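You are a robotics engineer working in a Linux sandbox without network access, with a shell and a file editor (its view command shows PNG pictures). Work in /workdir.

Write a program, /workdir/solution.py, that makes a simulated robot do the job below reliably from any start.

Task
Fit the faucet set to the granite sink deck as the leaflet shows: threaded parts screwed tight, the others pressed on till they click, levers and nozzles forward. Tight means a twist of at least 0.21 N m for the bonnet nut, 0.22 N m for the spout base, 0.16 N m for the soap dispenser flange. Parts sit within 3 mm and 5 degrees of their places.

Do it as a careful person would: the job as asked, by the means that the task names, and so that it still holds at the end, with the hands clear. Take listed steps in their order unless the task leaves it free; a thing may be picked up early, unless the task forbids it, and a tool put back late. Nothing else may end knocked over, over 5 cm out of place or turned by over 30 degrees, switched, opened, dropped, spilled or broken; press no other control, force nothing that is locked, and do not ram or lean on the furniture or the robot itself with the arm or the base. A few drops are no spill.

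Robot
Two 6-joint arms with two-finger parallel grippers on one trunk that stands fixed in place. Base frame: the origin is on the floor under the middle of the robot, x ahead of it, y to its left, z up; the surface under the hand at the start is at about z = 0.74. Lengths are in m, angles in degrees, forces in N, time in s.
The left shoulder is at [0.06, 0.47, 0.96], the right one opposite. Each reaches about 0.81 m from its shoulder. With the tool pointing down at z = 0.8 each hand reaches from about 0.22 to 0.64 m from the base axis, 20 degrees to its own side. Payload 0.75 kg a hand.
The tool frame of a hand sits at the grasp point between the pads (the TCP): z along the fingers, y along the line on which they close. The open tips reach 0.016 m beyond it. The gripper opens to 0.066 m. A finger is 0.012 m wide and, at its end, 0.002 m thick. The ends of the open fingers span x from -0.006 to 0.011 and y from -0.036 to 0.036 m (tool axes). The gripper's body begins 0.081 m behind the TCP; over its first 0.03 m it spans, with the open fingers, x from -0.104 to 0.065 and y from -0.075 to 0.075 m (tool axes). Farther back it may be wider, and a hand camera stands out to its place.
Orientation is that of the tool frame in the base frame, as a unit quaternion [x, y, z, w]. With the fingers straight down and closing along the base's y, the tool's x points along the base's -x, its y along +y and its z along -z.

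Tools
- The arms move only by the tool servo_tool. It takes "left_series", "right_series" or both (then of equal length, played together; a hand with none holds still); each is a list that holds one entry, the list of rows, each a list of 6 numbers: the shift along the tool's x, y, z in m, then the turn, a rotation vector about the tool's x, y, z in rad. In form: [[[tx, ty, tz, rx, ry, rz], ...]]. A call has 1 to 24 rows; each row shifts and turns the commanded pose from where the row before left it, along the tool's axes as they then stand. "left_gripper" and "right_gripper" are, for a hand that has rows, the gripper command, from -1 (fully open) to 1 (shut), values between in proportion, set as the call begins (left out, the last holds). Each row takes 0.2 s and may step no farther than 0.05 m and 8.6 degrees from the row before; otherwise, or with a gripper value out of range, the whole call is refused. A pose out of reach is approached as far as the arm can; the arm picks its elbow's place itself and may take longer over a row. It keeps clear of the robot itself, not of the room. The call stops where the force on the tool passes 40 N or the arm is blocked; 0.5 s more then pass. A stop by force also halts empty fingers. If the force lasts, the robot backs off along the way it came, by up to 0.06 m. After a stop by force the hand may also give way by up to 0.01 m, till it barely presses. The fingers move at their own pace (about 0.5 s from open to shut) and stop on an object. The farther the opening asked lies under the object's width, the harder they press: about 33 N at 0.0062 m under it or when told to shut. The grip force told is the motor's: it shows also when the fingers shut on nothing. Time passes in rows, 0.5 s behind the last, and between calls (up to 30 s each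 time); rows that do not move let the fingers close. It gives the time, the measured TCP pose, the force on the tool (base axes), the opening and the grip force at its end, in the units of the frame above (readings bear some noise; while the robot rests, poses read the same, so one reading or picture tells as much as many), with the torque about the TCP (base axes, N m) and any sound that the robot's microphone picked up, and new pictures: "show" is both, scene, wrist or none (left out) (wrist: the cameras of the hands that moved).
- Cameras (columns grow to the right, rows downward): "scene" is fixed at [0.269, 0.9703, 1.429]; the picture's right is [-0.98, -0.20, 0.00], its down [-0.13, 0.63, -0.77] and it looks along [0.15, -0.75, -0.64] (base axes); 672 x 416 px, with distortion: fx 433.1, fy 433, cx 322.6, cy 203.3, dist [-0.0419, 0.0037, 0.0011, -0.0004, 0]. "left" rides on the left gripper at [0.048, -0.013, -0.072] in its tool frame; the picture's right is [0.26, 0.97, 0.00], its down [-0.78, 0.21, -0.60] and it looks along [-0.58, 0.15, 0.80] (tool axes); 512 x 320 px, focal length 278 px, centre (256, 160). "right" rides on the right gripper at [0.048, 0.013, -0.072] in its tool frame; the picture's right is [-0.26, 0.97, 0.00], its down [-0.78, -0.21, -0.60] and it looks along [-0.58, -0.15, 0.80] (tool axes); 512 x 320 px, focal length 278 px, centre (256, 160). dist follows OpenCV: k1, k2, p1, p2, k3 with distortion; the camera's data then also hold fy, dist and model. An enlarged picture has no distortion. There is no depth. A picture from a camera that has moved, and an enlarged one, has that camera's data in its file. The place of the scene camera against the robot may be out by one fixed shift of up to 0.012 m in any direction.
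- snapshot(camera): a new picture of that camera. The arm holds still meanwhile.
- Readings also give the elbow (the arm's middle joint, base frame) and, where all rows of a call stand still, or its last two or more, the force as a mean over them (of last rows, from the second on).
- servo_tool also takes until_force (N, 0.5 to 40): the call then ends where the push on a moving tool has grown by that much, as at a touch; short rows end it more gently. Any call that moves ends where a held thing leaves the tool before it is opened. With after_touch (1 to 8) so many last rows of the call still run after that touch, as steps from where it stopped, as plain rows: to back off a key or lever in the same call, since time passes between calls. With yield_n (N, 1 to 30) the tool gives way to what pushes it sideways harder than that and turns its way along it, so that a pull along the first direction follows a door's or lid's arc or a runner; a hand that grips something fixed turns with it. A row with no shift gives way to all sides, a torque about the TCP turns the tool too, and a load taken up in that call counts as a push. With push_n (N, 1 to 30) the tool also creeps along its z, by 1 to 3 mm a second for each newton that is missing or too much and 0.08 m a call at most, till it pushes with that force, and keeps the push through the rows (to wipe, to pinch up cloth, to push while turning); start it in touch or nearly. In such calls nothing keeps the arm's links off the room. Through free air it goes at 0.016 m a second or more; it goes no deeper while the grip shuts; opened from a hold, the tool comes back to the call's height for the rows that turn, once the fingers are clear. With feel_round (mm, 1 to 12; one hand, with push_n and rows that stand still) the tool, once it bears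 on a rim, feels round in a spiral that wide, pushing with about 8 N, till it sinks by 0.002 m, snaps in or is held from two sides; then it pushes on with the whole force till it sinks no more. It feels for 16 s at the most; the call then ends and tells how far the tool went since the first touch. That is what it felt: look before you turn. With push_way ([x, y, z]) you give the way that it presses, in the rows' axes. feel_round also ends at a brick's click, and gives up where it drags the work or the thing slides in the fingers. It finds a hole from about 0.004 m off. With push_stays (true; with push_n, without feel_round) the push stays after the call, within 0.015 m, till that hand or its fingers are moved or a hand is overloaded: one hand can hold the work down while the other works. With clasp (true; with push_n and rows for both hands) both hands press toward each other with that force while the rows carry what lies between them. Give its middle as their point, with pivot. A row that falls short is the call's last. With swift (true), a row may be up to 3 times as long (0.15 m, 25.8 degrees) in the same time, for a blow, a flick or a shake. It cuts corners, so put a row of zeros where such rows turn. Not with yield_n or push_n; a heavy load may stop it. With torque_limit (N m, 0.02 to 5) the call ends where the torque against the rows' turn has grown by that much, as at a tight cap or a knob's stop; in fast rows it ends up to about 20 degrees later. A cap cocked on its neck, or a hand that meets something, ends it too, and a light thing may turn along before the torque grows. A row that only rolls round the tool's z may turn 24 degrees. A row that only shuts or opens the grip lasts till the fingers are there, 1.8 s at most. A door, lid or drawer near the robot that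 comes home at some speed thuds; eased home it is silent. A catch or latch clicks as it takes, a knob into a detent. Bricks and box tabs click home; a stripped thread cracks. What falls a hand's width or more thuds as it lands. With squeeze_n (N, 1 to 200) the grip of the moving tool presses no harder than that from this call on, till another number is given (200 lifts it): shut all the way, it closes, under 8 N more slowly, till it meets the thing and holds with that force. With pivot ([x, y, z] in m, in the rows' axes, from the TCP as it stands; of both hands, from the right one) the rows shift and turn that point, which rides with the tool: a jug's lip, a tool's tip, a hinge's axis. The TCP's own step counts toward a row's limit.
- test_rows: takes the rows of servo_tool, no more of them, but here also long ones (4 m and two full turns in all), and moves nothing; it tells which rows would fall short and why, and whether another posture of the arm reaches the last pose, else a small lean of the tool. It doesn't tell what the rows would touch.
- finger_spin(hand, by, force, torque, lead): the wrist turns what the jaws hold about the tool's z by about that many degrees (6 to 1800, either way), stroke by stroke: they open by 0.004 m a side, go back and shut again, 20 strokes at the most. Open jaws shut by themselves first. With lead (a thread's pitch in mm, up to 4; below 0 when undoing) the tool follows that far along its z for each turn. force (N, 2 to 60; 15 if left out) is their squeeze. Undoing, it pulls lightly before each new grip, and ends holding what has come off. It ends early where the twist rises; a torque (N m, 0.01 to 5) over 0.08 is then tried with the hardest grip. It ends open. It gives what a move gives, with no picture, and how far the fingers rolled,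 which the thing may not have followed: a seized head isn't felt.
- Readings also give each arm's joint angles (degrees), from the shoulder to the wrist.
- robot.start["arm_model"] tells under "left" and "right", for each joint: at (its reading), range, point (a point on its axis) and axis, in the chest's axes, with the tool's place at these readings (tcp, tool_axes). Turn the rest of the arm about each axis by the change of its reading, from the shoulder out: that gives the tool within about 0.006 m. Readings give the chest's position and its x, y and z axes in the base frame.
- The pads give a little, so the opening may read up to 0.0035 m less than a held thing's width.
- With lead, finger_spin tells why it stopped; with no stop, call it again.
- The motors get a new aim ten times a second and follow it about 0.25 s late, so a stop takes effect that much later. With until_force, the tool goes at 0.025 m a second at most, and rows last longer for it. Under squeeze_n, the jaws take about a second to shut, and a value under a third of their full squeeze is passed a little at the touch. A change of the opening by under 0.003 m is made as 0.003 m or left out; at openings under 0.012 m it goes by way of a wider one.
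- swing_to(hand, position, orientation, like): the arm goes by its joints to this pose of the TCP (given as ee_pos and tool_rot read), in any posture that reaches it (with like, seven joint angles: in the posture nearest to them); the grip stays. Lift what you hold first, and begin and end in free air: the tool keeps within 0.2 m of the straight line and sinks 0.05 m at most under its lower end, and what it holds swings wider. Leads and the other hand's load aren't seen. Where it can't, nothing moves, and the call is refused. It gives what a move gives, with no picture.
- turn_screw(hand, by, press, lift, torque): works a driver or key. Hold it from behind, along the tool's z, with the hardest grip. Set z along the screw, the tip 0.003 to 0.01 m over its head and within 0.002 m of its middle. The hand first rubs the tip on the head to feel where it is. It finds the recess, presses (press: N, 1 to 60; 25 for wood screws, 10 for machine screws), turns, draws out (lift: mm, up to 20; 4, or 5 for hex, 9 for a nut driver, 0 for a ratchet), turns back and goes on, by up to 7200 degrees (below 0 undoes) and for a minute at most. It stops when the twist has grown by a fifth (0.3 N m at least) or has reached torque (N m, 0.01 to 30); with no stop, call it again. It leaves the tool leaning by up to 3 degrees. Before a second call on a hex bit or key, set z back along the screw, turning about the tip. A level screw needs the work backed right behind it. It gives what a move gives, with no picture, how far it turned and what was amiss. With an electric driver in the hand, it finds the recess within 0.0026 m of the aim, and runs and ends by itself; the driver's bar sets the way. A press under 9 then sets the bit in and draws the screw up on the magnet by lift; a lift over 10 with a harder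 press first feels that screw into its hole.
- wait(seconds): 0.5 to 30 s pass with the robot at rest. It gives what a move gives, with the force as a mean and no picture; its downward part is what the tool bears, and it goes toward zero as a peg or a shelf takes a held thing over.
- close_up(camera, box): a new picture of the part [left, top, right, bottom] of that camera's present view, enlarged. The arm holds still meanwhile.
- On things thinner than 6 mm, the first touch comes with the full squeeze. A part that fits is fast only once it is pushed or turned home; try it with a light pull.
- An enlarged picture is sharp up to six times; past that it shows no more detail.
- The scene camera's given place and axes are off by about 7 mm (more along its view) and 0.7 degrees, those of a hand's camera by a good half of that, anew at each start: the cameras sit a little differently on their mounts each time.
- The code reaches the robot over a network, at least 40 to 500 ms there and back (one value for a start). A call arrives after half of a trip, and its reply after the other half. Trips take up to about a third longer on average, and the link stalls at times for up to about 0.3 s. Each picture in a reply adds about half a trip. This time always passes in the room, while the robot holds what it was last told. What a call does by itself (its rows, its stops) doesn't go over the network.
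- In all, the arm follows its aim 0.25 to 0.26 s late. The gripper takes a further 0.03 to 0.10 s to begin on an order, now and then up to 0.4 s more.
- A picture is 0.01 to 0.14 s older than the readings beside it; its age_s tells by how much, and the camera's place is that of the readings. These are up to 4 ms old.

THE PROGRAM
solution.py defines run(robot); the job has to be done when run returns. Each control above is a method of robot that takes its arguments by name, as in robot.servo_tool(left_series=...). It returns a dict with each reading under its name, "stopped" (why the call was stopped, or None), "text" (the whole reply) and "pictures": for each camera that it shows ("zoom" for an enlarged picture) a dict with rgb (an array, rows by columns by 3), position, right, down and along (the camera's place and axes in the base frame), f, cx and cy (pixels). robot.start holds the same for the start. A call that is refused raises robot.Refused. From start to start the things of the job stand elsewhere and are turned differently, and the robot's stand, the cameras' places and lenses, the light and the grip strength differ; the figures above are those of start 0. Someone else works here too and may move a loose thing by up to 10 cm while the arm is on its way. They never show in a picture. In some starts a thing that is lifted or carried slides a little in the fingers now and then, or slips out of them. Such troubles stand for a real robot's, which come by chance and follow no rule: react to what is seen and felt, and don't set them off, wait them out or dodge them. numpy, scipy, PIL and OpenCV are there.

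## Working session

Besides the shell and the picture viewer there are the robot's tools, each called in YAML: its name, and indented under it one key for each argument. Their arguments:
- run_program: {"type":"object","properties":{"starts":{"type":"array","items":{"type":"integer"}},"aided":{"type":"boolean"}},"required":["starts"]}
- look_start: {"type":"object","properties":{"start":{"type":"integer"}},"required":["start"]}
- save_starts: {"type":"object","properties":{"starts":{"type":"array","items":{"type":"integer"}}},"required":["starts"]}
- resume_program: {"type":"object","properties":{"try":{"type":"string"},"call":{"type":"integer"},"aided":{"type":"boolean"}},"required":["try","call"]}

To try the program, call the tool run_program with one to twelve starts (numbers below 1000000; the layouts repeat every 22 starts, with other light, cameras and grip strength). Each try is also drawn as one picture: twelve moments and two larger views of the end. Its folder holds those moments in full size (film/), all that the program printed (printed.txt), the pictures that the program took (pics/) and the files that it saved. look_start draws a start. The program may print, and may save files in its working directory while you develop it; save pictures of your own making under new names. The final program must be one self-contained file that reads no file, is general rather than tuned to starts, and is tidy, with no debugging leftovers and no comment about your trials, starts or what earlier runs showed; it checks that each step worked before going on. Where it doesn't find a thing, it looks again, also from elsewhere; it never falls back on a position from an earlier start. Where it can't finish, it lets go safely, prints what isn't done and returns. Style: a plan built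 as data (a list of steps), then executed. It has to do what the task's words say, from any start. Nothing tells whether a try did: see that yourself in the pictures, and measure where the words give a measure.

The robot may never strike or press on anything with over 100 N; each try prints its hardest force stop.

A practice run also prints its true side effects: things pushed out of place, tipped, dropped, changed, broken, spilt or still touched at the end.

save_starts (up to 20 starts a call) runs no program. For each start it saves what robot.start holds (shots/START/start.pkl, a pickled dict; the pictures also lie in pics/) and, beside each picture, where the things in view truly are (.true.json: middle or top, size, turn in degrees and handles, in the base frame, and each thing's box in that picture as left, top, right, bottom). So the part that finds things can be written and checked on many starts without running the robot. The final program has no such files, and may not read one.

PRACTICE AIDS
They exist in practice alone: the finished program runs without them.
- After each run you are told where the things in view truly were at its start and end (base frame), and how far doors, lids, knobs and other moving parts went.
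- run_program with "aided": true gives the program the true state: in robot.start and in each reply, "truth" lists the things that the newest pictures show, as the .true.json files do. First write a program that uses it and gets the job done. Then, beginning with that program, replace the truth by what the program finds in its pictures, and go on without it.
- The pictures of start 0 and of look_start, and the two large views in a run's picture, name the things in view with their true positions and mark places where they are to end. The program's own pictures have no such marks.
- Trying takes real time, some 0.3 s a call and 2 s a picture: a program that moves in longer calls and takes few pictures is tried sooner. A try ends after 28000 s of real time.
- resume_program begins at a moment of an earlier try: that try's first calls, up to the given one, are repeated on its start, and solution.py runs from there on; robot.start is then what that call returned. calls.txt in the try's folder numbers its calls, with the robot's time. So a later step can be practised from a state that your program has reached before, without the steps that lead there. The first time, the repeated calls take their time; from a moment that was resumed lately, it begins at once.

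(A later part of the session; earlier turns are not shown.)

```bash
cd /workdir; cat src/30_fit.py src/40_scene.py src/45_find.py
```

```text
# ---------------------------------------------------------------- fitting shapes to pictures

PRIOR = 0.004


def gradients(rgb):
    """Colour gradients along the columns and rows, and the strength at which an edge stands out of the grain."""
    smooth = np.sqrt(cv2.GaussianBlur(rgb.astype(np.float32), (0, 0), 0.7) + 6)
    along_x, along_y = cv2.Sobel(smooth, cv2.CV_32F, 1, 0, scale=1 / 8), cv2.Sobel(smooth, cv2.CV_32F, 0, 1, scale=1 / 8)
    return along_x, along_y, 0.08 + 2 * float(np.percentile(np.sqrt((along_x ** 2 + along_y ** 2).sum(2)), 25))


def edge_field(along_x, along_y, floor):
    """Edge strength from 0 to 1 as complex numbers that point at twice the angle of the edge's normal."""
    xx, yy, xy = (along_x ** 2).sum(2), (along_y ** 2).sum(2), (along_x * along_y).sum(2)
    return np.dstack([xx - yy, 2 * xy]) / (xx + yy + floor ** 2)[..., None]


def look_up(image, pixels):
    """Interpolates an image at an array of pixels (rows x columns x 2)."""
    return cv2.remap(image, pixels.astype(np.float32), None, cv2.INTER_LINEAR)


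class Sighting:
    """The edges of a shape that a view shows, and the picture around them at about grain metres a pixel."""

    def __init__(self, shape, pose, view, grain, others, margin, most):
        self.view = view
        index = shape.outline(apply(inverse(pose), view.eye[None])[0])
        seen = index[view.shows(apply(pose, shape.points[index]), others)]
        self.share = len(seen) / len(index) if len(seen) >= 12 else 0
        if not self.share:
            return
        seen = seen[::len(seen) // most + 1]
        self.local, self.tangents = shape.points[seen], shape.tangents[seen]
        pixels, depth = view.project(apply(pose, self.local))
        self.scale = min(1, np.median(depth) / view.focal / grain)
        self.grain = np.median(depth) / view.focal / self.scale
        self.corner = np.maximum(pixels.min(0) - margin / self.scale, 0).astype(int)
        right, bottom = (pixels.max(0) + margin / self.scale).astype(int)
        crop = view.rgb[self.corner[1]:bottom, self.corner[0]:right]
        self.gradients = gradients(cv2.resize(crop, None, fx=self.scale, fy=self.scale, interpolation=cv2.INTER_AREA))

    def pixels(self, points):
        return (self.view.project(points)[0] - self.corner + 0.5) * self.scale - 0.5

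    def place(self, poses):
        """Points, pixels and image normals of the edges."""
        points = apply(poses, self.local)
        pixels = self.pixels(points)
        along = unit(self.pixels(apply(poses, self.local + 0.1 * MM * self.tangents)) - pixels)
        return points, pixels, along[..., ::-1] * [1, -1]

    def rate(self, poses):
        """How well the edges match at each of many poses."""
        _, pixels, normals = self.place(poses)
        found = look_up(cv2.GaussianBlur(edge_field(*self.gradients), (0, 0), 0.7), pixels)
        return (found[..., 0] * (normals[..., 0] ** 2 - normals[..., 1] ** 2) + found[..., 1] * 2 * normals.prod(-1)).mean(-1)

    def search(self, pose, frame):
        """Edges of the picture within 5 pixels across each edge point (offsets and strengths), and how a
        step of the pose in the frame moves the points that way."""
        points, pixels, normals = self.place(pose)
        offsets = np.arange(-5, 5.1, 0.5)
        spots = pixels[:, None] + offsets[:, None] * normals[:, None]
        along_x, along_y = (look_up(image, spots) for image in self.gradients[:2])
        nx, ny = normals.T[..., None, None]
        across = np.linalg.norm(along_x * nx + along_y * ny, axis=2)
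        before, here, after = across[:, :-2], across[:, 1:-1], across[:, 2:]
        peak = (here > before) & (here >= after)
        offsets = offsets[1:-1] + peak * 0.25 * (before - after) / np.minimum(before - 2 * here + after, -1e-9)
        strength = peak * np.maximum(here - 2 * np.linalg.norm(along_y * nx - along_x * ny, axis=2)[:, 1:-1], 0) ** 2
        moves = np.concatenate([np.broadcast_to(frame[:3, None, :3].transpose(2, 1, 0), (3,) + points.shape),
                                np.cross(frame[:3, :3].T[:, None], points - frame[:3, 3])])
        effect = ((self.pixels(points + 1e-5 * moves) - pixels) * normals).sum(-1).T / 1e-5
        return offsets, strength / (strength + self.gradients[2] ** 2), effect


def sightings(shape, pose, views, grain, others=(), margin=8, most=500):
    found = [Sighting(shape, pose, view, grain, others, margin, most) for view in views]
    return [sighting for sighting in found if sighting.share]


def refine(shape, pose, views, spread, frame=None, others=(), grains=(0.7, 0.35), expected=None):
    """Fits a pose to the views and returns it with the share of its edges that were found.

    The spread gives the likely shift (mm) and turn (degrees) from the expected pose, along the frame's axes.
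    """
    frame = shift(*apply(pose, shape.middle[None])[0]) if frame is None else frame
    stiffness = (np.array(spread) * np.repeat([MM, DEG], 3)) ** -2.0
    start = inverse(frame) @ (pose if expected is None else expected)
    step, score = to_step(inverse(frame) @ pose @ inverse(start)), 0.0
    for grain in grains:
        seen = sightings(shape, pose, views, grain * MM, others)
        if not seen:
            return pose, 0.0
        trust = np.concatenate([np.full(len(s.local), 25 * math.sqrt(s.share) / len(s.local) / (0.25 + (0.15 * MM / s.grain) ** 2))
                                for s in seen])
        for widths in ((1.8, 1.3, 1.0), (1.0, 0.8, 0.7)):
            offsets, strength, effect = map(np.concatenate, zip(*[sighting.search(pose, frame) for sighting in seen]))
            change = np.zeros(6)
            for width in widths:
                match = strength * np.exp(-0.5 * ((offsets - (effect @ change)[:, None]) / width) ** 2)
                weights = match * (trust / (match.sum(1) + 0.15))[:, None]
                change = np.linalg.solve(effect.T * weights.sum(1) @ effect + np.diag(stiffness),
                                         effect.T @ (weights * offsets).sum(1) - stiffness * step)
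            step += change
            pose = frame @ from_step(step) @ start
        score = score or np.average(match.max(1), weights=trust)
    return pose, score


def locate(shape, pose, views, spread, frame=None, others=(), tries=3, grain=0.9):
    """Like refine, but first searches all the poses within three times the spread."""
    frame = shift(*apply(pose, shape.middle[None])[0]) if frame is None else frame
    sizes = np.array(spread) * np.repeat([MM, DEG], 3)
    seen = sightings(shape, pose, views, grain * MM, others, 8 + 4 * max(spread[:3]) / grain, 160)
    if not seen:
        return pose, 0.0
    points = apply(inverse(frame) @ pose, seen[0].local)
    moves = sizes * np.r_[1, 1, 1, [np.sqrt((np.cross(axis, points) ** 2).sum(1).mean()) for axis in np.eye(3)]]
    pitch = seen[0].grain * 1.3
    while np.prod(2 * np.floor(3 * moves / pitch) + 1) > 9000:
        pitch *= 1.1
    grid = np.stack(np.meshgrid(*[np.arange(-(3 * move // pitch), 3 * move // pitch + 1) * pitch / max(move, 1e-9)
                                  for move in moves]), -1).reshape(-1, 6)
    grid = grid[(grid ** 2).sum(1) < 11]
    poses = frame @ from_step(grid * sizes) @ inverse(frame) @ pose
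    merit = np.average([s.rate(poses) for s in seen], 0, [s.share for s in seen]) - PRIOR * (grid ** 2).sum(1)
    fits = []
    for _ in range(tries):
        best = merit.argmax()
        fits.append(refine(shape, poses[best], views, spread, frame, others, expected=pose))
        merit[np.linalg.norm((grid - grid[best]) * moves, axis=1) < 2.5 * pitch] = -1
    return max(fits, key=lambda fit: fit[1] - PRIOR * ((to_step(inverse(frame) @ fit[0] @ inverse(pose) @ frame) / sizes) ** 2).sum())
# ---------------------------------------------------------------- what is where

@dataclass(eq=False)
class Thing:
    kind: str
    shape: Shape
    pose: np.ndarray
    loose: bool = False

    @property
    def middle(self):
        return apply(self.pose, self.shape.middle[None])[0]

    def overlaps(self, other):
        """Whether much of one of the two lies in the same space as the other."""
        mine, theirs = (apply(thing.pose, thing.shape.sparse) for thing in (self, other))
        reach, share = (20 * MM, 0.1) if other.kind == "leaflet" else (6 * MM, 0.3)
        return (cKDTree(theirs).query(mine)[0] < reach).sum() > share * min(len(mine), len(theirs))


def box_points(*limits):
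    """A coarse grid over the faces of a box."""
    grid = np.array(list(itertools.product(*[np.linspace(low, high, (high - low) // 17 + 2) for low, high in limits])))
    return grid[np.isclose(grid[..., None], limits).any((1, 2))]


class Hand:
    """Points on the gripper, each with the index of the margin that it has to keep from things."""

    def __init__(self):
        grid = np.stack(np.meshgrid(*[np.linspace(0, 1, 24)] * 3), -1).reshape(-1, 3)
        u, v, w = grid[((grid == 0) | (grid == 1)).any(1)].T[..., None]
        finger = np.vstack([sum(share * ((1 - u) * ((1 - v) * level[0] + v * level[1]) + u * ((1 - v) * level[2] + v * level[3]))
                                for share, level in ((1 - w, piece[:4]), (w, piece[4:]))) for piece in FINGER])
        tip = np.vstack([FINGER[0][:4], thinned(finger[finger[:, 2] > -8 * MM], 3.5 * MM)])
        root = thinned(finger[finger[:, 2] <= -8 * MM], 8 * MM)
        boxes = [((-22, 22), (-76, 76), (-103, -71)), ((22, 44), (-16, 16), (-92, -78)), ((-118, -68), (-24, 24), (-142, -97)),
                 ((-68, -22), (-20, 20), (-135, -108)), ((-42, 22), (-34, 34), (-230, -103))]
        cube = np.array(list(itertools.product((-8, 0, 8), repeat=3))) @ [[0.26, 0.97, 0], [-0.78, 0.21, -0.6], [-0.58, 0.15, 0.8]]
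        self.finger = np.vstack([tip, root])
        self.body = np.vstack([box_points(*box) for box in boxes] + [(cube + [53.5, -14.5, -80]) * [1, side, 1] for side in (1, -1)]) * MM
        self.margins = np.r_[np.tile(np.repeat([0, 1], [len(tip), len(root)]), 2), np.full(len(self.body), 2)]

    def points(self, gap):
        finger = self.finger + [0, gap / 2, 0]
        return np.vstack([finger, finger * [1, -1, 1], self.body])


class Relief:
    """Height maps of the things on the table, grown by several margins."""

    CELL, CORNER, SIZE = 1.5 * MM, np.array([0.1, -0.85]), (620, 1160)

    def __init__(self, table, things, caution):
        self.table, self.margins = table, np.maximum(np.array([1.5, 4.5, 9, 18]) * caution, 1.5 * (caution > 0)) * MM
        heights = np.zeros(self.SIZE, np.float32)
        for thing in things:
            points = apply(thing.pose, thing.shape.surface)
            np.maximum.at(heights, self.cells(points), points[:, 2] - 3 * MM * (thing.kind in ("tray", "stand")))
        heights = cv2.morphologyEx(heights, cv2.MORPH_CLOSE, np.ones((5, 5)))
        self.maps = np.array([margin + cv2.dilate(heights, cv2.getStructuringElement(
            cv2.MORPH_ELLIPSE, (2 * round(margin / self.CELL) + 1,) * 2)) for margin in self.margins])

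    def cells(self, points):
        cells = np.clip(((points[..., :2] - self.CORNER) / self.CELL).astype(int), 0, np.array(self.SIZE) - 1)
        return cells[..., 0], cells[..., 1]

    def touches(self, points, margins):
        """Which points come closer to a thing than their margins."""
        return points[..., 2] < self.maps[(margins, *self.cells(points))]

    def crowding(self, points, margins, dip=0.5 * MM):
        """For each set of points: infinite if it hits something, else growing as it comes near things.

        The fingertips may be aimed into the table by the dip, since the arm gives way.
        """
        lowest = (points[..., 2] - self.margins[margins] - dip * (margins > 0)).min(-1) + self.margins[0] - self.table
        cost = 0.1 * np.sqrt(self.touches(points, margins + 1).sum(-1)) + np.maximum(1 - lowest / (2 * MM), 0)
        return np.where(self.touches(points, margins).any(-1) | (lowest < -dip), np.inf, cost)


class Scene:
    """The things on the table, its height, and points that span an area that is sure to be table."""

    def __init__(self):
        self.shapes, self.hand = build_shapes(), Hand()
        self.things, self.table, self.area = [], TABLE, None

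    def add(self, kind, pose, loose=False):
        self.things.append(Thing(kind, self.shapes[kind], pose, loose))
        return self.things[-1]

    def first(self, kind):
        return next(thing for thing in self.things if thing.kind == kind)

    def on_deck(self):
        return [thing for thing in self.things if not thing.loose]

    def assembly(self):
        return Group([(thing.shape, thing.pose) for thing in self.on_deck()])

    def relief(self, without=None, caution=1.0):
        bottom = apply(without.pose, without.shape.surface)[:, 2].min() if without else self.table
        return Relief(np.clip(bottom, self.table - 1.5 * MM, self.table), [thing for thing in self.things if thing is not without], caution)

    def around(self, point, *without):
        """(shape, pose) of the things that may hide a point."""
        return [(thing.shape, thing.pose) for thing in self.things
                if thing not in without and np.linalg.norm(thing.middle - point) < thing.shape.radius + 0.12]
# ---------------------------------------------------------------- finding things

MERIT = operator.itemgetter(0)


class Overview:
    """Level edges at each height over the table, as a map fused from many views."""

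    CELL, CORNER, SIZE = 2 * MM, np.array([0.14, -0.7]), (380, 780)

    def __init__(self, views, table):
        self.table, self.levels, self.layers = table, {}, []
        for view in views:
            along_x, along_y, floor = gradients(view.rgb)
            field = edge_field(along_x, along_y, 1.5 * floor) @ [1, 1j]
            rays = view.rays(np.indices(view.size).T)
            slope = -unit(rays)[..., 2]
            weight = view.clear * (slope > 0.5) * slope ** 4 / (view.eye[2] - table) ** 2
            tangents = 1j * np.sqrt(field)
            across = np.cross(rays, np.dstack([tangents.real, tangents.imag]) @ view.pose[:3, :2].T)[..., :2] @ [1, 1j]
            field = weight * np.abs(field) * np.exp(2j * np.angle(across))
            self.layers.append((view, cv2.GaussianBlur(np.dstack([field.real, field.imag, weight]), (0, 0), 0.6).astype(np.float16)))

    def blot_out(self, things):
        """Leaves out all that shows these things or is hidden by them."""
        self.levels = {}
        for (view, layer), thing in itertools.product(self.layers, things):
            pixels, depth = view.project(apply(thing.pose, thing.shape.sparse))
            if (depth > 0.05).any():
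                outline = cv2.convexHull(pixels[depth > 0.05].astype(np.int32))
                layer[cv2.fillConvexPoly(np.zeros(layer.shape[:2], np.uint8), outline, 1) > 0] = 0

    def level(self, index):
        """The map at a height of so many cells, as two planes like those of edge_field."""
        if index not in self.levels:
            total = np.zeros(self.SIZE + (3,), np.float32)
            plane = np.array([[0, self.CELL, self.CORNER[0]], [self.CELL, 0, self.CORNER[1]], [0, 0, self.table + index * self.CELL], [0, 0, 1]])
            for view, layer in self.layers:
                lens = np.array([[view.focal, 0, view.centre[0], 0], [0, view.focal, view.centre[1], 0], [0, 0, 1, 0]])
                total += cv2.warpPerspective(layer.astype(np.float32), lens @ inverse(view.pose) @ plane, self.SIZE[::-1], flags=cv2.WARP_INVERSE_MAP | 1)
            self.levels[index] = np.moveaxis(total[..., :2] / (total[..., 2:] + 3), -1, 0).copy()
        return self.levels[index]

    def search(self, shape, poses, count):
        """The best places for a shape, each in the best of several poses about the origin of the table."""
        best, choice = np.zeros(self.SIZE, np.float32), np.zeros(self.SIZE, int)
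        for number, pose in enumerate(poses):
            index = shape.outline(apply(inverse(pose), np.array([[0, 0, 0.2 + 4 * shape.radius]]))[0])
            index = np.random.default_rng(0).permutation(index[np.abs(shape.tangents[index] @ pose[2, :3]) < 0.5])[:110]
            cells = np.rint(apply(pose, shape.points[index]) / self.CELL).astype(int)
            ways = -(shape.tangents[index] @ pose[:2, :3].T @ [1, 1j]) ** 2 / len(index)
            pad = np.abs(cells[:, :2]).max(0)
            score = np.zeros(self.SIZE - 2 * pad, np.float32)
            for (x, y, z), way in zip(cells + [*pad, 0], ways):
                for plane, factor in zip(self.level(z), (way.real, way.imag)):
                    cv2.scaleAdd(plane[x:x + len(score), y:y + score.shape[1]], factor, score, score)
            score = np.pad(score, np.c_[pad, pad])
            choice[score > best] = number
            best = np.maximum(best, score)
        peaks = np.argwhere((best == ndimage.maximum_filter(best, 11)) & (best > 0))
        return [shift(*self.CORNER + np.array([x, y]) * self.CELL, self.table) @ poses[choice[x, y]]
                for x, y in peaks[np.argsort(-best[tuple(peaks.T)])[:count]]]


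def turned(shape, pose, period=2 * math.pi):
    """A pose at all headings within a period, in steps that move the shape by a few millimetres."""
    return list(turn(2, np.linspace(0, period, int(period * shape.radius / (4.4 * MM)) + 1, endpoint=False)) @ pose)


def best_views(views, points, others, count):
    """The views that show the points most fully and from nearest."""
    points = points[::len(points) // 40 + 1]
    merits = np.array([view.shows(points).mean() ** 2 / np.linalg.norm(view.eye - points.mean(0)) for view in views])
    for index in np.argsort(-merits)[:2 * count]:
        merits[index] *= views[index].shows(points, others).mean() / max(views[index].shows(points).mean(), 0.01)
    return [views[index] for index in np.argsort(-merits)[:count] if merits[index] > 0]


def colour_match(shape, pose, views, others):
    """From -1 to 1: how far the coloured faces have the colour of their finish."""
    verdicts = []
    for view in views:
        points = apply(pose, shape.surface)
        index = np.flatnonzero((shape.finishes != "chrome") & ((shape.normals @ pose[:3, :3].T * unit(view.eye - points)).sum(1) > 0.4))
        index = index[::len(index) // 300 + 1]
        index = index[view.shows(points[index], [(shape, pose), *others])]
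        red, green, blue = view.rgb[tuple(np.rint(view.project(points[index])[0]).astype(int).T[::-1])].T + 8.0
        tests = {"black": green < 95, "white": (green > 115) & (np.abs(np.log(red / blue)) < 0.45), "brass": red > 1.55 * blue,
                 "red": red > 1.3 * green, "blue": blue > 1.15 * green}
        verdicts += [(finish, test) for finish, passed in tests.items() for test in passed[shape.finishes[index] == finish]]
    shares = [np.mean([test for finish, test in verdicts if finish == name]) for name in {finish for finish, _ in verdicts}]
    return 2 * np.mean(shares) - 1 if shares else 0.0


def confirm(shape, pose, views, spread, others=(), count=7):
    """Fits a pose to the best of many views, and returns how well its edges and colours match there, and the pose."""
    views = best_views(views, apply(pose, shape.points), others, count)
    pose, _ = refine(shape, pose, views, spread, others=others, grains=(1.2, 0.8))
    seen = sightings(shape, pose, views, 0.8 * MM, others)
    match = np.average([s.rate(pose[None])[0] for s in seen], weights=[s.share / s.grain ** 2 for s in seen]) if seen else 0.0
    return match * (1 + 0.35 * colour_match(shape, pose, views, others) if isinstance(shape, Shape) else 1), pose
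```

```bash
cd /workdir; cat src/50_grasp.py src/60_route.py
```

```text
# ---------------------------------------------------------------- grasps

SPINS = np.arange(0, 360, 5) * DEG
PITCHES = np.arange(-175, 181, 5) * DEG


@dataclass(frozen=True)
class Grip:
    """A round or hexagonal stretch of a part's axis that the fingers may close on (mm, degrees)."""
    low: float
    high: float
    width: float
    opening: float = 0.0
    sides: int = 0
    cost: float = 0.0
    shut: float = 0.0
    depth: float = 9.0
    steepest: float = 62.0

    @property
    def gap(self):
        return min((self.opening or self.width + 16) * MM, GRIP_OPEN)

    def poses(self):
        """Tool poses in the part's frame, by spin about the stretch and pitch from its top."""
        length, pitch = self.high - self.low, PITCHES
        pad_z = 16.5 - np.minimum(min(length / 2, self.depth), max(self.depth, 9) - 3 * np.sin(pitch) ** 2)
        pad_x = 3 + np.clip(2 * np.sin(2 * pitch), -1, 1) * max(0, 5 - length / 3)
        corners = (16.5 - pad_z) * -np.cos(pitch) - (np.array([[-2], [8]]) - pad_x) * np.sin(pitch)
        middle = (self.low + self.high) / 2
        height = np.where(np.cos(pitch) > 0, np.maximum(middle, self.low - corners.min(0)), np.minimum(middle, self.high - corners.max(0)))
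        return turn(2, SPINS)[:, None] @ shift(z=height * MM) @ hand_down(0, pitch) @ shift(-pad_x * MM, 0, -pad_z * MM)


GRIPS = {
    "gasket": [Grip(-2, 5, 52, 66, shut=50), Grip(0, 3, 52, 66, cost=1, shut=50)],
    "cartridge": [Grip(27, 36, 12.6, 30)],
    "spout base": [Grip(14, 34, 36)],
    "nut": [Grip(2.5, 15, 32, sides=6)],
    "escutcheon": [Grip(10, 29, 45.5)],
    "lever": [Grip(14, 30, 27), Grip(20, 30, 27, cost=0.3)],
    "button": [Grip(10, 17, 22, 36)],
    "cap": [Grip(2.5, 15, 35.4)],
    "cover": [Grip(27, 51, 41)],
    "flange": [Grip(9, 22, 31)],
    "holder": [Grip(23, 40, 32)],
    "pump": [Grip(53.5, 61, 22, 32), Grip(63, 78, 7, 17, cost=0.3, depth=5), Grip(30, 50, 12, 22, cost=0.3),
             Grip(53.5, 61, 22, 31, cost=1.5, depth=3), Grip(30, 50, 12, 21, cost=1.5, depth=2.7)],
    "pump head": [Grip(3, 20, 23)],
    "sprayer": [Grip(34, 58, 24), Grip(60, 80, 25.5, cost=0.1), Grip(88, 106, 26.8, cost=0.2)],
    "spout": [Grip(low, low + 20, 20, 38, cost=low / 100, depth=12, steepest=82) for low in (52, 72, 92, 112)],
}
# The top faces that the fingertips can press on: inner and outer radius, and height (mm).
TOPS = {"lever": (4.5, 12, 32), "button": (0, 10, 18.5), "cap": (0, 16, 16), "cover": (0, 16, 57.5), "holder": (11.7, 15.4, 40),
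        "pump head": (0, 10, 22)}
KEYED = ("lever", "pump head", "sprayer", "spout")

# How a part can rest on the table: the lean of its axis and its roll about it (degrees), and how unusual that is.
STANDING, UPSIDE_DOWN = (0, 0, 0), (180, 0, 1)
RESTS = {
    "gasket": [STANDING],
    "cartridge": [STANDING, (79.6, 0, 1)],
    "spout base": [STANDING, (105, 0, 1), UPSIDE_DOWN],
    "nut": [STANDING, (90, 0, 1), UPSIDE_DOWN],
    "escutcheon": [STANDING, (97, 0, 1), UPSIDE_DOWN],
    "lever": [STANDING, (93.5, 82.5, 1), (93.5, -82.5, 1), (174, 0, 1)],
    "button": [STANDING, (45, 0, 1), UPSIDE_DOWN],
    "cap": [STANDING, (90, 0, 1), UPSIDE_DOWN],
    "cover": [STANDING, (90, 0, 0)],
    "flange": [STANDING, (107, 0, 1), UPSIDE_DOWN],
    "holder": [STANDING, (105, 0, 1), (56, 0, 1), UPSIDE_DOWN],
    "pump": [(81, 0, 0)],
    "pump head": [STANDING, (90, 81, 1), (90, -81, 1), UPSIDE_DOWN],
    "sprayer": [(89, 90, 0), (89, -90, 0)],
    "spout": [(91, 90, 1), (91, -90, 1)],
}


def family(kind):
    """The kind without its colour."""
    return kind.split(" ", 1)[1] if kind.startswith(("red ", "blue ", "hot ", "cold ")) else kind


class Grasps:
    """All the ways to hold one kind of part, as arrays by grip, spin and pitch."""

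    def __init__(self, kind, shape, hand):
        self.hand, self.grips, self.keyed = hand, GRIPS[family(kind)], family(kind) in KEYED
        self.round = not self.keyed and not self.grips[0].sides
        self.poses = np.array([grip.poses() for grip in self.grips])
        self.rests = rest_poses(kind, shape)
        self.costs = np.zeros(self.poses.shape[:3])
        room = ndimage.distance_transform_edt(~np.pad(shape.solid, 14)) * shape.cell
        for grip, poses, costs in zip(self.grips, self.poses, self.costs):
            costs += grip.cost
            if kind == "spout":
                costs += np.where(np.abs(np.cos(SPINS)) < 0.6, (np.cos(SPINS) / 0.3) ** 2, np.inf)[:, None]
            if grip.sides:
                costs[np.abs(wrap(SPINS - math.pi / 2, 2 * math.pi / grip.sides)) > DEG] = np.inf
            points = np.vstack([hand.points(gap) - [0, 0, back] for gap in ((grip.width + 7) * MM, grip.gap) for back in (0, 15 * MM)])
            needed = np.tile(np.array([0.5, 0.5, 6])[hand.margins] * MM, 4)
            for spin in range(len(SPINS)) if self.keyed else [slice(None)]:
                cells = np.clip(shape.cells(apply(poses[spin if self.keyed else 0], points)) + 14, 0, np.array(room.shape) - 1)
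                costs[spin] += np.where((room[tuple(np.moveaxis(cells, -1, 0))] < needed).any(-1), np.inf, 0)

    def rate(self, arm, pose, relief, budget=np.inf, any_spin=False):
        """Cost of each grasp for a part at this pose: infinite where the arm can't take and lift it within the budget."""
        costs = self.costs.min(1, keepdims=True) + 0 * self.poses[..., 0, 0] if any_spin else self.costs.copy()
        costs[-self.poses[..., :3, 2] @ pose[2, :3] < math.cos(self.grips[0].steepest * DEG)] = np.inf
        index = costs < budget
        costs[index] += posture_costs(arm, pose @ self.poses[index])
        for k, grip in enumerate(self.grips):
            for gap, dip in ((grip.gap, 3.5 * MM), (grip.width * MM, 0.5 * MM)):
                for index in np.array_split(np.argwhere((costs < budget)[k]), 6):
                    points = apply(pose @ self.poses[(k, *index.T)], self.hand.points(gap))
                    costs[(k, *index.T)] += relief.crowding(points, self.hand.margins, dip) / 2
        return np.where(costs < budget, costs, np.inf)

    def shared(self, costs):
        """A round part may be turned in the hand at no cost, so any spin counts for all."""
        return costs if self.keyed else np.broadcast_to(costs.min(1, keepdims=True), costs.shape)


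def posture_costs(arm, tools):
    """Infinite where the arm can't stand at the tool pose and just above it; else low for an easy posture."""
    q, above = arm.solve(tools), arm.solve(shift(z=0.05) @ tools)
    wrist = tools[..., :3, 3] - arm.hand * tools[..., :3, 2]
    fine = arm.comfortable(q) & arm.comfortable(above) & (wrist[..., 0] > 0.16) & (np.abs(q[..., 3] - above[..., 3]) < 40 * DEG)
    bend, kink = np.minimum(q[..., 2], above[..., 2]) - arm.crank, np.minimum(np.abs(q[..., 4]), np.abs(above[..., 4]))
    cost = (((tools[..., 2, 0] + 0.35) / 0.6) ** 2 + (tools[..., 2, 1] / 0.5) ** 2 + (22 * DEG / bend) ** 3 + (27 * DEG / kink) ** 3
            + (q[..., 3] / (100 * DEG)) ** 4 + (q[..., 5] / (140 * DEG)) ** 4)
    return np.where(fine, cost, np.inf)


def rest_poses(kind, shape):
    """The poses in which a part lies on the plane z = 0 with its middle over the origin, each with how unusual it is."""
    poses = []
    for lean, roll, oddness in RESTS[family(kind)]:
        pose = turn(1, lean * DEG) @ turn(2, roll * DEG)
        middle = apply(pose, shape.middle[None])[0]
        poses.append((shift(-middle[0], -middle[1], -apply(pose, shape.points)[:, 2].min()) @ pose, oddness))
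    return poses
# ---------------------------------------------------------------- routes

DETOUR = 2.5
HOPELESS = 60


@dataclass
class Move:
    """Take a part with this arm and grasp, and bring it to the pose."""
    cost: float
    arm: Arm
    grip: Grip
    grasp: np.ndarray
    pose: np.ndarray
    final: bool

    def __lt__(self, other):
        return self.cost < other.cost


def stroke_costs(costs, steps):
    """Cost of starting at each spin and turning clockwise by so many steps of spin."""
    return np.mean([np.roll(costs, k, 1) for k in range(steps + 1)], 0)


class Router:
    """Chooses the arm and grasp that get a part to its goal, if need be by way of a free spot on the table."""

    def __init__(self, scene, arms):
        self.scene, self.arms, self.known = scene, arms, {}

    def grasps(self, thing):
        if thing.kind not in self.known:
            self.known[thing.kind] = Grasps(thing.kind, thing.shape, self.scene.hand)
        return self.known[thing.kind]

    def best(self, grasps, arm, taking, leaving, pose, final):
        """The cheapest move, given the costs of the grasps at both ends."""
        total = taking + grasps.shared(leaving)
        grip, spin, pitch = np.unravel_index(total.argmin(), total.shape)
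        if not grasps.keyed:
            pose = pose @ turn(2, SPINS[leaving[grip, :, pitch].argmin()] - SPINS[spin])
        return Move(total.min(), arm, grasps.grips[grip], grasps.poses[grip, spin, pitch], pose, final)

    def spots(self, relief, radius):
        """Free places among the things on the table, the roomiest first."""
        area = ConvexHull(self.scene.area).equations
        grid = np.stack(np.meshgrid(np.arange(0.27, 0.6, 0.006), np.arange(-0.5, 0.5, 0.006)), -1).reshape(-1, 2)
        grid = grid[(grid @ area[:, :2].T + area[:, 2] < -radius).all(1)]
        room = cv2.distanceTransform((relief.maps[0] < relief.table).astype(np.uint8), cv2.DIST_L2, 5)[relief.cells(grid)] * relief.CELL
        spots = []
        for index in np.argsort(np.abs(grid[:, 1]) / 6 - np.minimum(room, radius + 0.04)):
            if room[index] > radius and all(np.linalg.norm(grid[index] - spot) > 0.045 for spot in spots):
                spots.append(grid[index])
        return spots[:24]

    def onward(self, grasps, pose, relief, finishing, budget):
        """Cost of taking a part up again from this pose and getting it home."""
        upright = pose[2, 2] > 0.99 and grasps.round
        return min((grasps.rate(arm, pose, relief, budget - grasps.shared(costs), upright) + grasps.shared(costs)).min()
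                   for arm, costs in finishing.items())

    def next_move(self, thing, goal, threaded=False):
        for caution in (1.0, 0.33, 0.0):
            move = self.search(thing, goal, threaded, self.scene.relief(thing, caution))
            if move.cost < HOPELESS:
                return move
        raise Failed(f"there is no way to bring the {thing.kind}")

    def search(self, thing, goal, threaded, relief):
        grasps = self.grasps(thing)
        taking = {arm: grasps.rate(arm, thing.pose, relief) for arm in self.arms}
        fitting = {arm: grasps.rate(arm, goal, relief, any_spin=not grasps.keyed) for arm in self.arms}
        if threaded:
            fitting = {arm: np.minimum(stroke_costs(costs, 12), stroke_costs(costs, 6) + 1.5) for arm, costs in fitting.items()}
        best = min(self.best(grasps, arm, taking[arm], fitting[arm], goal, True) for arm in self.arms)
        best.cost, finishing = min(best.cost, HOPELESS), dict(fitting)
        for angle in np.arange(-160, 181, 20) * DEG if thing.kind == "sprayer" else ():
            pose, detour = goal @ turn(2, angle), DETOUR + abs(angle)
            for arm in self.arms:
                leaving = grasps.rate(arm, pose, relief, best.cost - detour) + detour
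                finishing[arm] = np.minimum(finishing[arm], leaving)
                best = min(best, self.best(grasps, arm, taking[arm], leaving, pose, True))
        least = DETOUR + 1 + sum(min(costs.min() for costs in end.values()) for end in (taking, finishing))
        for pose, detour in self.stopovers(thing, relief):
            if best.cost <= least:
                break
            for arm in self.arms:
                budget = best.cost - detour - min(costs.min() for costs in finishing.values()) - grasps.shared(taking[arm])
                leaving = grasps.rate(arm, shift(z=2.5 * MM) @ pose, relief, budget, grasps.round)
                move = self.best(grasps, arm, taking[arm], leaving + detour, pose, False)
                if move < best:
                    progress = angle_between(thing.pose[:3, 2], UP) - angle_between(pose[:3, 2], UP)
                    move.cost += min(self.onward(grasps, pose, relief, finishing, best.cost - move.cost), 30 - 5 * progress)
                    best = min(best, move)
        return best

    def next_turn(self, thing, goal):
        """The move that turns a part in its seat as far as it can towards its goal."""
        grasps, relief, moves = self.grasps(thing), self.scene.relief(thing), []
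        angle = heading(inverse(thing.pose) @ goal)
        for arm in self.arms:
            worst = grasps.rate(arm, thing.pose, relief)
            for turned in np.linspace(0, angle, int(abs(angle) / (15 * DEG)) + 2)[1:]:
                pose = thing.pose @ turn(2, turned)
                worst = np.maximum(worst, grasps.rate(arm, pose, relief, np.where(np.isfinite(worst), np.inf, 0)))
                moves.append(self.best(grasps, arm, worst, 10 * abs(angle - turned), pose, True))
        if min(moves).cost > HOPELESS:
            raise Failed(f"there is no way to turn the {thing.kind}")
        return min(moves)

    def regrasp(self, thing, threaded):
        """The move that takes hold of a part where it is."""
        grasps, relief, moves = self.grasps(thing), self.scene.relief(thing), []
        for arm in self.arms:
            costs = grasps.rate(arm, thing.pose, relief)
            if threaded:
                costs += stroke_costs(grasps.rate(arm, thing.pose, relief, any_spin=True), 6)
            moves.append(self.best(grasps, arm, costs, 0 * np.isfinite(costs), thing.pose, True))
        if min(moves).cost > HOPELESS:
            raise Failed(f"there is no way to take hold of the {thing.kind}")
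        return min(moves)

    def push_on(self, thing):
        """The move that sets the fingertips on a part's top, as upright as can be."""
        inner, outer, height = TOPS[family(thing.kind)]
        grip, relief, moves = Grip(height, height, 0, inner + outer - 2), self.scene.relief(thing), []
        grasps = (turn(2, SPINS)[:, None] @ shift(z=height * MM) @ hand_down(0, PITCHES[np.abs(PITCHES) < 50 * DEG])).reshape(-1, 4, 4)
        grasps = grasps @ shift(-3 * MM, 0, -16.5 * MM)
        tools = thing.pose @ grasps
        shared = relief.crowding(apply(tools, self.scene.hand.points(grip.gap)), self.scene.hand.margins) + 30 * (1 + grasps[:, 2, 2])
        for arm in self.arms:
            costs = shared + posture_costs(arm, tools)
            moves.append(Move(costs.min(), arm, grip, grasps[costs.argmin()], thing.pose, True))
        if min(moves).cost > HOPELESS:
            raise Failed(f"there is no way to press on the {thing.kind}")
        return min(moves)

    def aside(self, arm, thing, hold):
        """A pose on the table at which an arm can leave the part that it holds, else the one where it took it."""
        relief, hand, options = self.scene.relief(thing), self.scene.hand, [(HOPELESS, thing.pose)]
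        for pose, detour in self.stopovers(thing, relief):
            poses = pose @ turn(2, [0] if self.grasps(thing).keyed else SPINS[::3])
            tools = shift(z=2.5 * MM) @ poses @ inverse(hold)
            costs = detour + posture_costs(arm, tools) + relief.crowding(apply(tools, hand.points(arm.gap + 0.012)), hand.margins)
            options.append((costs.min(), poses[costs.argmin()]))
        return min(options, key=MERIT)[1]

    def stopovers(self, thing, relief):
        """Poses in which a part can be left on the table and taken anew, with the cost of doing so."""
        grasps = self.grasps(thing)
        for spot in self.spots(relief, 0.02):
            for rest, oddness in grasps.rests:
                for yaw in SPINS[::6] if grasps.keyed or abs(rest[2, 2]) < 0.99 else [0] if grasps.round else SPINS[:12:3]:
                    pose = shift(*spot, self.scene.table) @ turn(2, yaw) @ rest
                    if not relief.touches(apply(pose, thing.shape.sparse), 2).any():
                        yield pose, DETOUR + 2 * oddness
```

```bash
cd /workdir; cat src/70_work.py src/72_survey.py
```

```text
# ---------------------------------------------------------------- handling parts

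LIFTS = np.array([25, 50, 90, 140, 200, 260]) * MM
FOUND = 0.25
PADS = shift(3 * MM, 0, 9 * MM)


def corners(shape):
    return np.array(list(itertools.product(*zip(shape.low, shape.high))))


class Handler:
    """Moves one arm at a time, takes parts and lets go of them."""

    def __init__(self, robot):
        self.arms = [Arm(robot, "left"), Arm(robot, "right")]
        self.scene = Scene()
        self.router = Router(self.scene, self.arms)
        self.arm = None
        self.load = self.hold = self.grip = None

    # -- getting about

    def use(self, arm):
        if self.arm is not arm:
            self.park()
        self.arm = arm

    def park(self):
        self.travel(shift(0.22, 0.55 * self.arm.side, 1.12) @ hand_down(0, 0))

    def clear(self, path, relief, margin=3):
        """Whether the hand and its load keep clear of all things along a path of joint vectors."""
        points = self.scene.hand.points(self.arm.gap)
        if self.load:
            points = np.vstack([points, apply(self.hold, self.load.shape.sparse)])
        else:
            points = np.vstack([points, self.scene.hand.points((1 - self.arm.grip) / 2 * GRIP_OPEN)[:-len(self.scene.hand.body)]])
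        points = apply(self.arm.chain(path)[-1], points)
        return (points[..., 2].min() > relief.table + relief.margins[margin] and points[..., 0].min() > 0.02
                and not relief.touches(points, margin).any())

    def column(self, q, relief):
        """Joint vectors that lift the hand from q stage by stage, drawn towards the shoulder as far as the reach demands."""
        arm, stages, drawn = self.arm, [q], 0.0
        tool = arm.chain(q)[-1]
        inward = unit((arm.shoulder - tool[:3, 3]) * [1, 1, 0])
        for lift in LIFTS:
            draws = drawn + np.arange(0, 0.1, 0.005)
            options = arm.solve(shift(*(lift * UP + draws[:, None] * inward).T) @ tool, stages[-1])
            fine = np.flatnonzero(arm.reaches(options))
            if not len(fine) or self.clear(stages[-1][None], relief, 1) and not self.clear(np.linspace(stages[-1], options[fine[0]], 4), relief, 0):
                break
            stages, drawn = stages + [options[fine[0]]], draws[fine[0]]
        return stages

    def way_to(self, start, end, relief):
        """Via points that go up from the start, across and down to the end; None if there are none."""
        ups, downs = self.column(start, relief), self.column(end, relief)
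        for i, j in sorted(itertools.product(range(len(ups)), range(len(downs))), key=sum):
            near = np.abs(ups[i] - downs[j]).max() < 15 * DEG
            if self.clear(np.linspace(ups[i], downs[j], 8 if near else 30), relief, 2 if near else 3):
                return ups[1:i + 1] + ups[i:i + 1] * (i > 0) + downs[j:j + 1] * (j > 0) + downs[j::-1]
        return None

    def travel(self, tool, **options):
        arm, relief = self.arm, self.scene.relief(self.load)
        end = arm.solve(tool)
        if np.isnan(end).any():
            raise Failed("out of reach")
        if not arm.aim_known:
            arm.swing(arm.goal)
        vias = self.way_to(arm.goal, end, relief)
        if vias is None:
            home = arm.solve(shift(0.3, 0.25 * arm.side, 1.1) @ hand_down(-0.5 * arm.side, 0.2))
            halves = self.way_to(arm.goal, home, relief), self.way_to(home, end, relief)
            if None in halves:
                raise Failed("no free way")
            vias = halves[0] + halves[1]
        arm.trim = np.zeros(3)
        arm.play(arm.legs(vias), **options)
        self.feel_load()
        if arm.cut_short:
            raise Lost("the arm was stopped on its way")

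    def standoff(self, tool):
        """The tool pose drawn back along the fingers until the hand is clear of all things."""
        relief = self.scene.relief()
        for distance in (0.025, 0.04, 0.06, 0.08, 0.11):
            back = tool @ shift(z=-distance)
            if self.clear(self.arm.solve(back, self.arm.solve(tool))[None], relief, 2):
                break
        return back

    # -- looking

    def lookout(self, tool, points, blockers=(), rises=(30, 50, 70, 100), margin=3):
        """A tool pose near the given one from which the camera sees the points past the fingers and the load."""
        arm, relief = self.arm, self.scene.relief(self.load)
        view = arm.sample.with_gap(arm.gap if self.load else (1 - arm.grip) / 2 * GRIP_OPEN)
        back = unit(tool[:3, 0] * [1, 1, 0])
        offsets = np.array(list(itertools.product(range(-45, 130, 15), range(-30, 35, 15), rises))) * MM
        offsets = offsets @ [back, np.cross(UP, back), UP]
        tools = shift(*offsets.T) @ tool
        merits = np.array([view.within(view.tool @ inverse(moved)).shows(points).mean() for moved in tools])
        merits -= 4 * np.linalg.norm(offsets, axis=1)
        best, best_merit = None, -np.inf
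        for moved, merit in zip(tools[np.argsort(-merits)], np.sort(merits)[::-1]):
            q = arm.solve(moved)
            if merit > best_merit and arm.comfortable(q) and self.clear(q[None], relief, margin):
                in_front = list(blockers) + ([(self.load.shape, moved @ self.hold)] if self.load else [])
                merit = view.within(view.tool @ inverse(moved)).shows(points, in_front).mean() - 4 * np.linalg.norm((moved - tool)[:3, 3])
                best, best_merit = (moved, merit) if merit > best_merit else (best, best_merit)
        if best is None:
            raise Failed("no place to look from")
        return best

    def look_at(self, thing, tool):
        """A view of the thing from near a tool pose."""
        points = apply(thing.pose, thing.shape.sparse)
        self.arm.set_gap(GRIP_OPEN)
        self.travel(self.lookout(tool, points[::len(points) // 60 + 1]), show="wrist")
        return self.arm.view()

    def sight(self, thing, view):
        """Corrects the pose of a resting thing."""
        lean = 0.2 if thing.pose[2, 2] > 0.999 and thing.kind != "spout" else 1.5
        pose, score = locate(thing.shape, thing.pose, [view], (3.5, 3.5, 1.2, lean, lean, 5),
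                             others=self.scene.around(thing.middle, thing))
        if score < FOUND:
            raise Lost(f"the {thing.kind} is not where it was")
        thing.pose = pose

    def measure_hold(self):
        """Finds how the load lies in the fingers."""
        arm, shape = self.arm, self.load.shape
        view = arm.view().enlarged(apply(arm.pose @ self.hold, corners(shape)))
        views = [view.within(view.tool)]
        kept, kept_score = locate(shape, self.hold, views, (1.2, 0.4, 1.2, 1, 1.5, 1), PADS)
        slid, slid_score = locate(shape, self.hold, views, (3.5, 0.4, 3.5, 1.5, 7, 2), PADS)
        self.hold = slid if slid_score > kept_score + 0.06 else kept
        if max(kept_score, slid_score) < FOUND:
            raise Failed(f"the {self.load.kind} lies badly in the fingers")

    def feel_load(self):
        if self.load and self.arm.gap < max(self.grip.width - 6, 2) * MM:
            kind, self.load = self.load.kind, None
            raise Lost(f"the {kind} is not in the fingers")

    # -- taking and letting go

    def aim_at(self, thing, move):
        """Looks at a thing from near the grasp; returns False if it has shifted so far that the move has to be planned anew."""
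        self.use(move.arm)
        planned = thing.pose @ move.grasp
        self.sight(thing, self.look_at(thing, planned))
        return np.linalg.norm((thing.pose @ move.grasp - planned)[:3, 3]) < 5 * MM

    def grab(self, thing, move):
        arm, tool = self.arm, thing.pose @ move.grasp
        arm.set_gap(move.grip.gap)
        self.travel(self.standoff(tool))
        arm.approach(tool, tool[:3, 2])
        if arm.cut_short or (arm.target - arm.pose)[:3, 3] @ tool[:3, 2] > 5 * MM:
            raise Lost(f"the fingers met something on their way to the {thing.kind}")
        arm.fingers(move.grip.shut * MM)
        self.load, self.hold, self.grip = thing, inverse(arm.pose) @ thing.pose, move.grip
        self.hold[1, 3] = inverse(move.grasp)[1, 3]
        self.feel_load()

    def lift(self):
        self.arm.glide(shift(z=0.048) @ self.arm.target, step=0.008, show="wrist")
        self.feel_load()
        self.measure_hold()

    def let_go(self):
        arm = self.arm
        self.load.pose, self.load = arm.pose @ self.hold, None
        arm.fingers(self.grip.gap)
        if not arm.aim_known:
            arm.swing(arm.q)
        arm.glide(self.standoff(arm.target), step=0.008)

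    def set_down(self, pose):
        thing, tool = self.load, pose @ inverse(self.hold)
        self.travel(shift(z=0.03) @ tool)
        self.arm.approach(shift(z=-MM) @ tool, -UP)
        self.let_go()
        thing.pose = shift(*((thing.pose - pose)[:3, 3] * [1, 1, 0])) @ pose
# ---------------------------------------------------------------- surveying the table

HEADROOM = 0.215
RECOGNISED = 0.27


class Surveyor(Handler):
    """Looks over the whole table, and finds the deck and the parts."""

    def __init__(self, robot):
        super().__init__(robot)
        self.random = np.random.default_rng(0)

    def home(self, step):
        return self.scene.first("deck").pose @ shift(0, STATIONS[step.station] * MM, step.seat * MM)

    def outlooks(self, arm, targets, tilts, sweep):
        """Tool poses high over the table from which the camera looks at the targets, as far as the arm can take them."""
        count = len(targets)
        tools = hand_down(self.random.uniform(-sweep, sweep, count) * DEG, self.random.uniform(*tilts, count) * DEG)
        tools = tools @ turn(0, self.random.uniform(-15, 15, count) * DEG)
        cameras, body = tools @ inverse(arm.sample.tool) @ arm.sample.pose, apply(tools, self.scene.hand.points(GRIP_OPEN))
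        sight = unit(cameras[:, :3, 2] - 0.15 * cameras[:, :3, 1])
        distance = (HEADROOM + 0.025 + cameras[:, 2, 3] - body[..., 2].min(1)) / np.maximum(-sight[:, 2], 0.1)
        places = targets - distance[:, None] * sight - cameras[:, :3, 3]
        tools = shift(*places.T) @ tools
        q, ahead = arm.solve(tools), body[..., 0] + places[:, :1]
        farthest = np.where(np.abs(places[:, 1] + 0.38) < 0.1, 0.78, 0.68)
        return tools[arm.comfortable(q) & (np.abs(q[:, 0]) < 100 * DEG) & (q[:, 2] < 145 * DEG) & (places[:, 1] * arm.side > -0.12)
                     & (distance < 0.62) & (ahead.max(1) < farthest) & (ahead.min(1) > 0.08)]

    def viewpoints(self, arm, varied):
        """Tool poses that look steeply down on all of an arm's side; if varied, also slanting ones for the calibration."""
        grid = np.array(list(itertools.product(np.arange(0.24, 0.77, 0.04), np.arange(-0.08, 0.7, 0.04) * arm.side, [TABLE])))
        grid = grid[grid[:, 1] > -0.56]
        chosen = []
        for x, y, tilt in itertools.product((0.38, 0.58), (-0.03, 0.15, 0.33), (-25, 5, 30)) if varied else ():
            chosen += list(self.outlooks(arm, np.tile([x, y * arm.side, TABLE], (150, 1)), (tilt - 14, tilt + 14), 120)[:1])
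        offered = np.concatenate([self.outlooks(arm, grid, (-60, 0), 180) for _ in range(6)])
        worth = np.array([arm.sample.within(arm.sample.tool @ inverse(tool)).shows(grid) * unit(tool[:3, 3] + 0.07 * UP - grid)[:, 2] ** 8
                          for tool in [*chosen, *offered]])
        seen, worth = 0.05 + worth[:len(chosen)].sum(0), worth[len(chosen):]
        for _ in range(9 if varied else 13):
            best = np.log(seen + worth).sum(1).argmax()
            chosen.append(offered[best])
            seen, worth[best] = seen + worth[best], 0
        return chosen

    def tour(self, varied=False):
        """Views of the whole table from both hands."""
        views = []
        for arm in sorted(self.arms, key=lambda arm: arm is not self.arm):
            self.use(arm)
            arm.set_gap(GRIP_OPEN)
            relief = self.scene.relief()
            tools = [tool for tool in self.viewpoints(arm, varied) if self.clear(arm.solve(tool)[None], relief)]
            while tools:
                nearest = np.abs(arm.solve(np.array(tools)) - arm.goal).max(1).argmin()
                self.travel(tools.pop(nearest), show="wrist", rest=3)
                views.append(arm.view())
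        return views

    def calibrate(self):
        """Finds the errors of the arms and the height of the table; returns the views taken and the points seen in them."""
        calibration, self.scene.table = Calibration(self.arms), TABLE + HEADROOM - 0.02
        for self.arm in self.arms:
            self.park()
        for _ in range(3):
            for view in self.tour(varied=True):
                calibration.add(view)
            if calibration.adjust():
                heights = calibration.points[:, 2] - DECK_HEIGHT
                self.scene.table = np.median(heights[np.abs(heights - TABLE) < 0.014])
                return calibration.views, calibration.points
        raise Failed("the cameras can't be calibrated")

    def find_deck(self, overview, views):
        scene, deck = self.scene, self.scene.shapes["deck"]
        if not scene.things:
            scene.add("deck", np.eye(4))
            for kind, y in STATIONS.items():
                scene.add(kind, shift(y=y * MM))
        rough = [confirm(deck, pose, views, (3, 3, 1, 0.1, 0.1, 1))
                 for pose in overview.search(deck, turned(deck, shift(z=DECK_HEIGHT), math.pi), 3)]
        moved = max(rough, key=MERIT)[1] @ turn(2, [0, math.pi]) @ inverse(scene.first("deck").pose)
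        merit, moved = max((confirm(scene.assembly(), pose, views, (2, 2, 1, 0.01, 0.01, 0.5), count=10) for pose in moved), key=MERIT)
        if merit < RECOGNISED:
            raise Lost("the deck can't be found")
        for thing in scene.on_deck():
            thing.pose = moved @ thing.pose
        scene.table = scene.first("deck").pose[2, 3] - DECK_HEIGHT

    def find_leaflet(self, points):
        """Puts a board through the feature points that rise behind the deck."""
        offsets = points - self.scene.first("deck").middle
        points = near = points[(np.abs(offsets - [0.25, 0, 0.13]) < [0.19, 0.4, 0.15]).all(1)]
        for limit in (0.05, 0.02, 0.008, 0.004):
            if len(near) < 20:
                return
            middle = near.mean(0)
            normal = np.linalg.svd(near - middle, full_matrices=False)[2][2]
            near = points[np.abs((points - middle) @ normal) < limit]
        normal *= np.sign(normal[2])
        pose = shift(*middle) @ turn(2, math.atan2(-normal[1], -normal[0])) @ turn(1, -math.acos(normal[2]))
        across = np.percentile(apply(inverse(pose), near)[:, 1], [3, 97]).mean()
        self.scene.add("leaflet", pose @ shift((self.scene.table - middle[2]) / pose[2, 0], across), loose=True)

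    def candidates(self, kind, overview, oddness):
        """Poses at which a kind of thing may be, each with how unusual it is."""
        shape, found = self.scene.shapes[kind], []
        if kind in ("tray", "stand"):
            return [(pose, 0) for pose in overview.search(shape, turned(shape, np.eye(4), math.pi), 3)]
        if family(kind) in SLOTS:
            holder, x, y, z = SLOTS[family(kind)]
            slots = [thing.pose @ turn(2, end) @ shift(-x * MM, side * MM, z * MM) for thing in self.scene.things if thing.kind == holder
                     for end in (0, math.pi) for side in {y, -y}]
            found = [(slot @ turn(2, yaw * DEG), 0) for slot in slots for yaw in (range(-48, 49, 6) if kind == "spout" else [0])]
        for rest, odd in rest_poses(kind, shape) if oddness or not found else ():
            if odd <= oddness:
                period = 2 * math.pi if family(kind) in KEYED or abs(rest[2, 2]) < 0.99 else math.pi / 3 if kind == "nut" else 0
                found += [(pose, odd) for pose in overview.search(shape, turned(shape, rest, period), 5)]
        return found

    def recognise(self, wanted, views, offers):
        """Adds the wanted kinds to the scene at the offered (kind, pose, oddness) that match best; returns those still wanted."""
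        scene, rated = self.scene, []
        for kind, pose, oddness in offers:
            shape = scene.shapes[kind]
            others = scene.around(apply(pose, shape.middle[None])[0])
            lean = 0.05 if pose[2, 2] > 0.999 and kind != "spout" else 1.5
            fits = [confirm(shape, pose, views, (2.5, 2.5, 1, lean, lean, 4), others)]
            if kind == "sprayer" and fits[0][0] > 0.17:
                fits += [confirm(shape, rolled, views, (3, 3, 1, 6, 6, 4), others) for rolled in fits[0][1] @ turn(2, SPINS[::6])]
            merit, pose = max(fits, key=MERIT)
            rated.append((merit - 0.03 * oddness, oddness, Thing(kind, shape, pose, True)))
        wanted = list(wanted)
        for merit, oddness, thing in sorted(rated, key=MERIT, reverse=True):
            holder, mounted = SLOTS.get(family(thing.kind), [None])[0], oddness > 1
            rivals = [other for other in scene.things if other.kind != holder and (other.loose or not mounted)]
            if merit > RECOGNISED and thing.kind in wanted and not any(map(thing.overlaps, rivals)):
                wanted.remove(thing.kind)
                scene.things.append(thing)
        return wanted

    def on_station(self, step):
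        """Offers of the poses in which a part may have been left on its station."""
        yaws = SPINS[::3] if family(step.part) in KEYED else SPINS[:12:3] if step.part == "nut" else [0]
        return [(step.part, self.home(step) @ shift(z=rise * MM) @ turn(2, yaw), 2)
                for rise in np.arange(0, step.entry - step.seat + 4, 4) for yaw in yaws]

    def find_all(self, views, steps, points=None):
        """Finds the deck, the tray, the stand and the parts for the steps anew; returns the kinds that it could not find."""
        scene, overview, parts = self.scene, Overview(views, self.scene.table), [step.part for step in steps]
        earlier = [(thing.kind, thing.pose, 0) for thing in scene.things if thing.loose and thing.kind in parts]
        scene.things = [thing for thing in scene.things if not thing.loose or thing.kind == "leaflet"]
        self.find_deck(overview, views)
        if points is not None:
            self.find_leaflet(points)
        self.recognise(["tray", "stand"], views, [(kind, *offer) for kind in ("tray", "stand") for offer in self.candidates(kind, overview, 0)])
        overview.blot_out([thing for thing in scene.things if thing.shape.radius > 0.1])
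        parts = self.recognise(parts, views, [offer for offer in earlier if offer[0] != steps[0].part])
        for oddness in (1,) if earlier else (0, 1):
            offers = [(kind, *offer) for kind in sorted(set(parts)) for offer in self.candidates(kind, overview, oddness)]
            offers += [offer for offer in earlier + self.on_station(steps[0]) if offer[0] in parts] if earlier else []
            parts = self.recognise(parts, views, offers)
        return parts

    def survey(self, steps):
        """Looks over the table, and again from other places while a part for the steps is missing."""
        scene = self.scene
        views, points = (self.tour(), None) if scene.things else self.calibrate()
        for _ in range(2):
            if not self.find_all(views, steps, points):
                break
            views, points = views + self.tour(), None
        else:
            self.find_all(views, steps)
        if scene.area is None:
            scene.area = np.vstack([apply(thing.pose, thing.shape.sparse)[:, :2] for thing in scene.things if thing.kind != "sprayer"])
```

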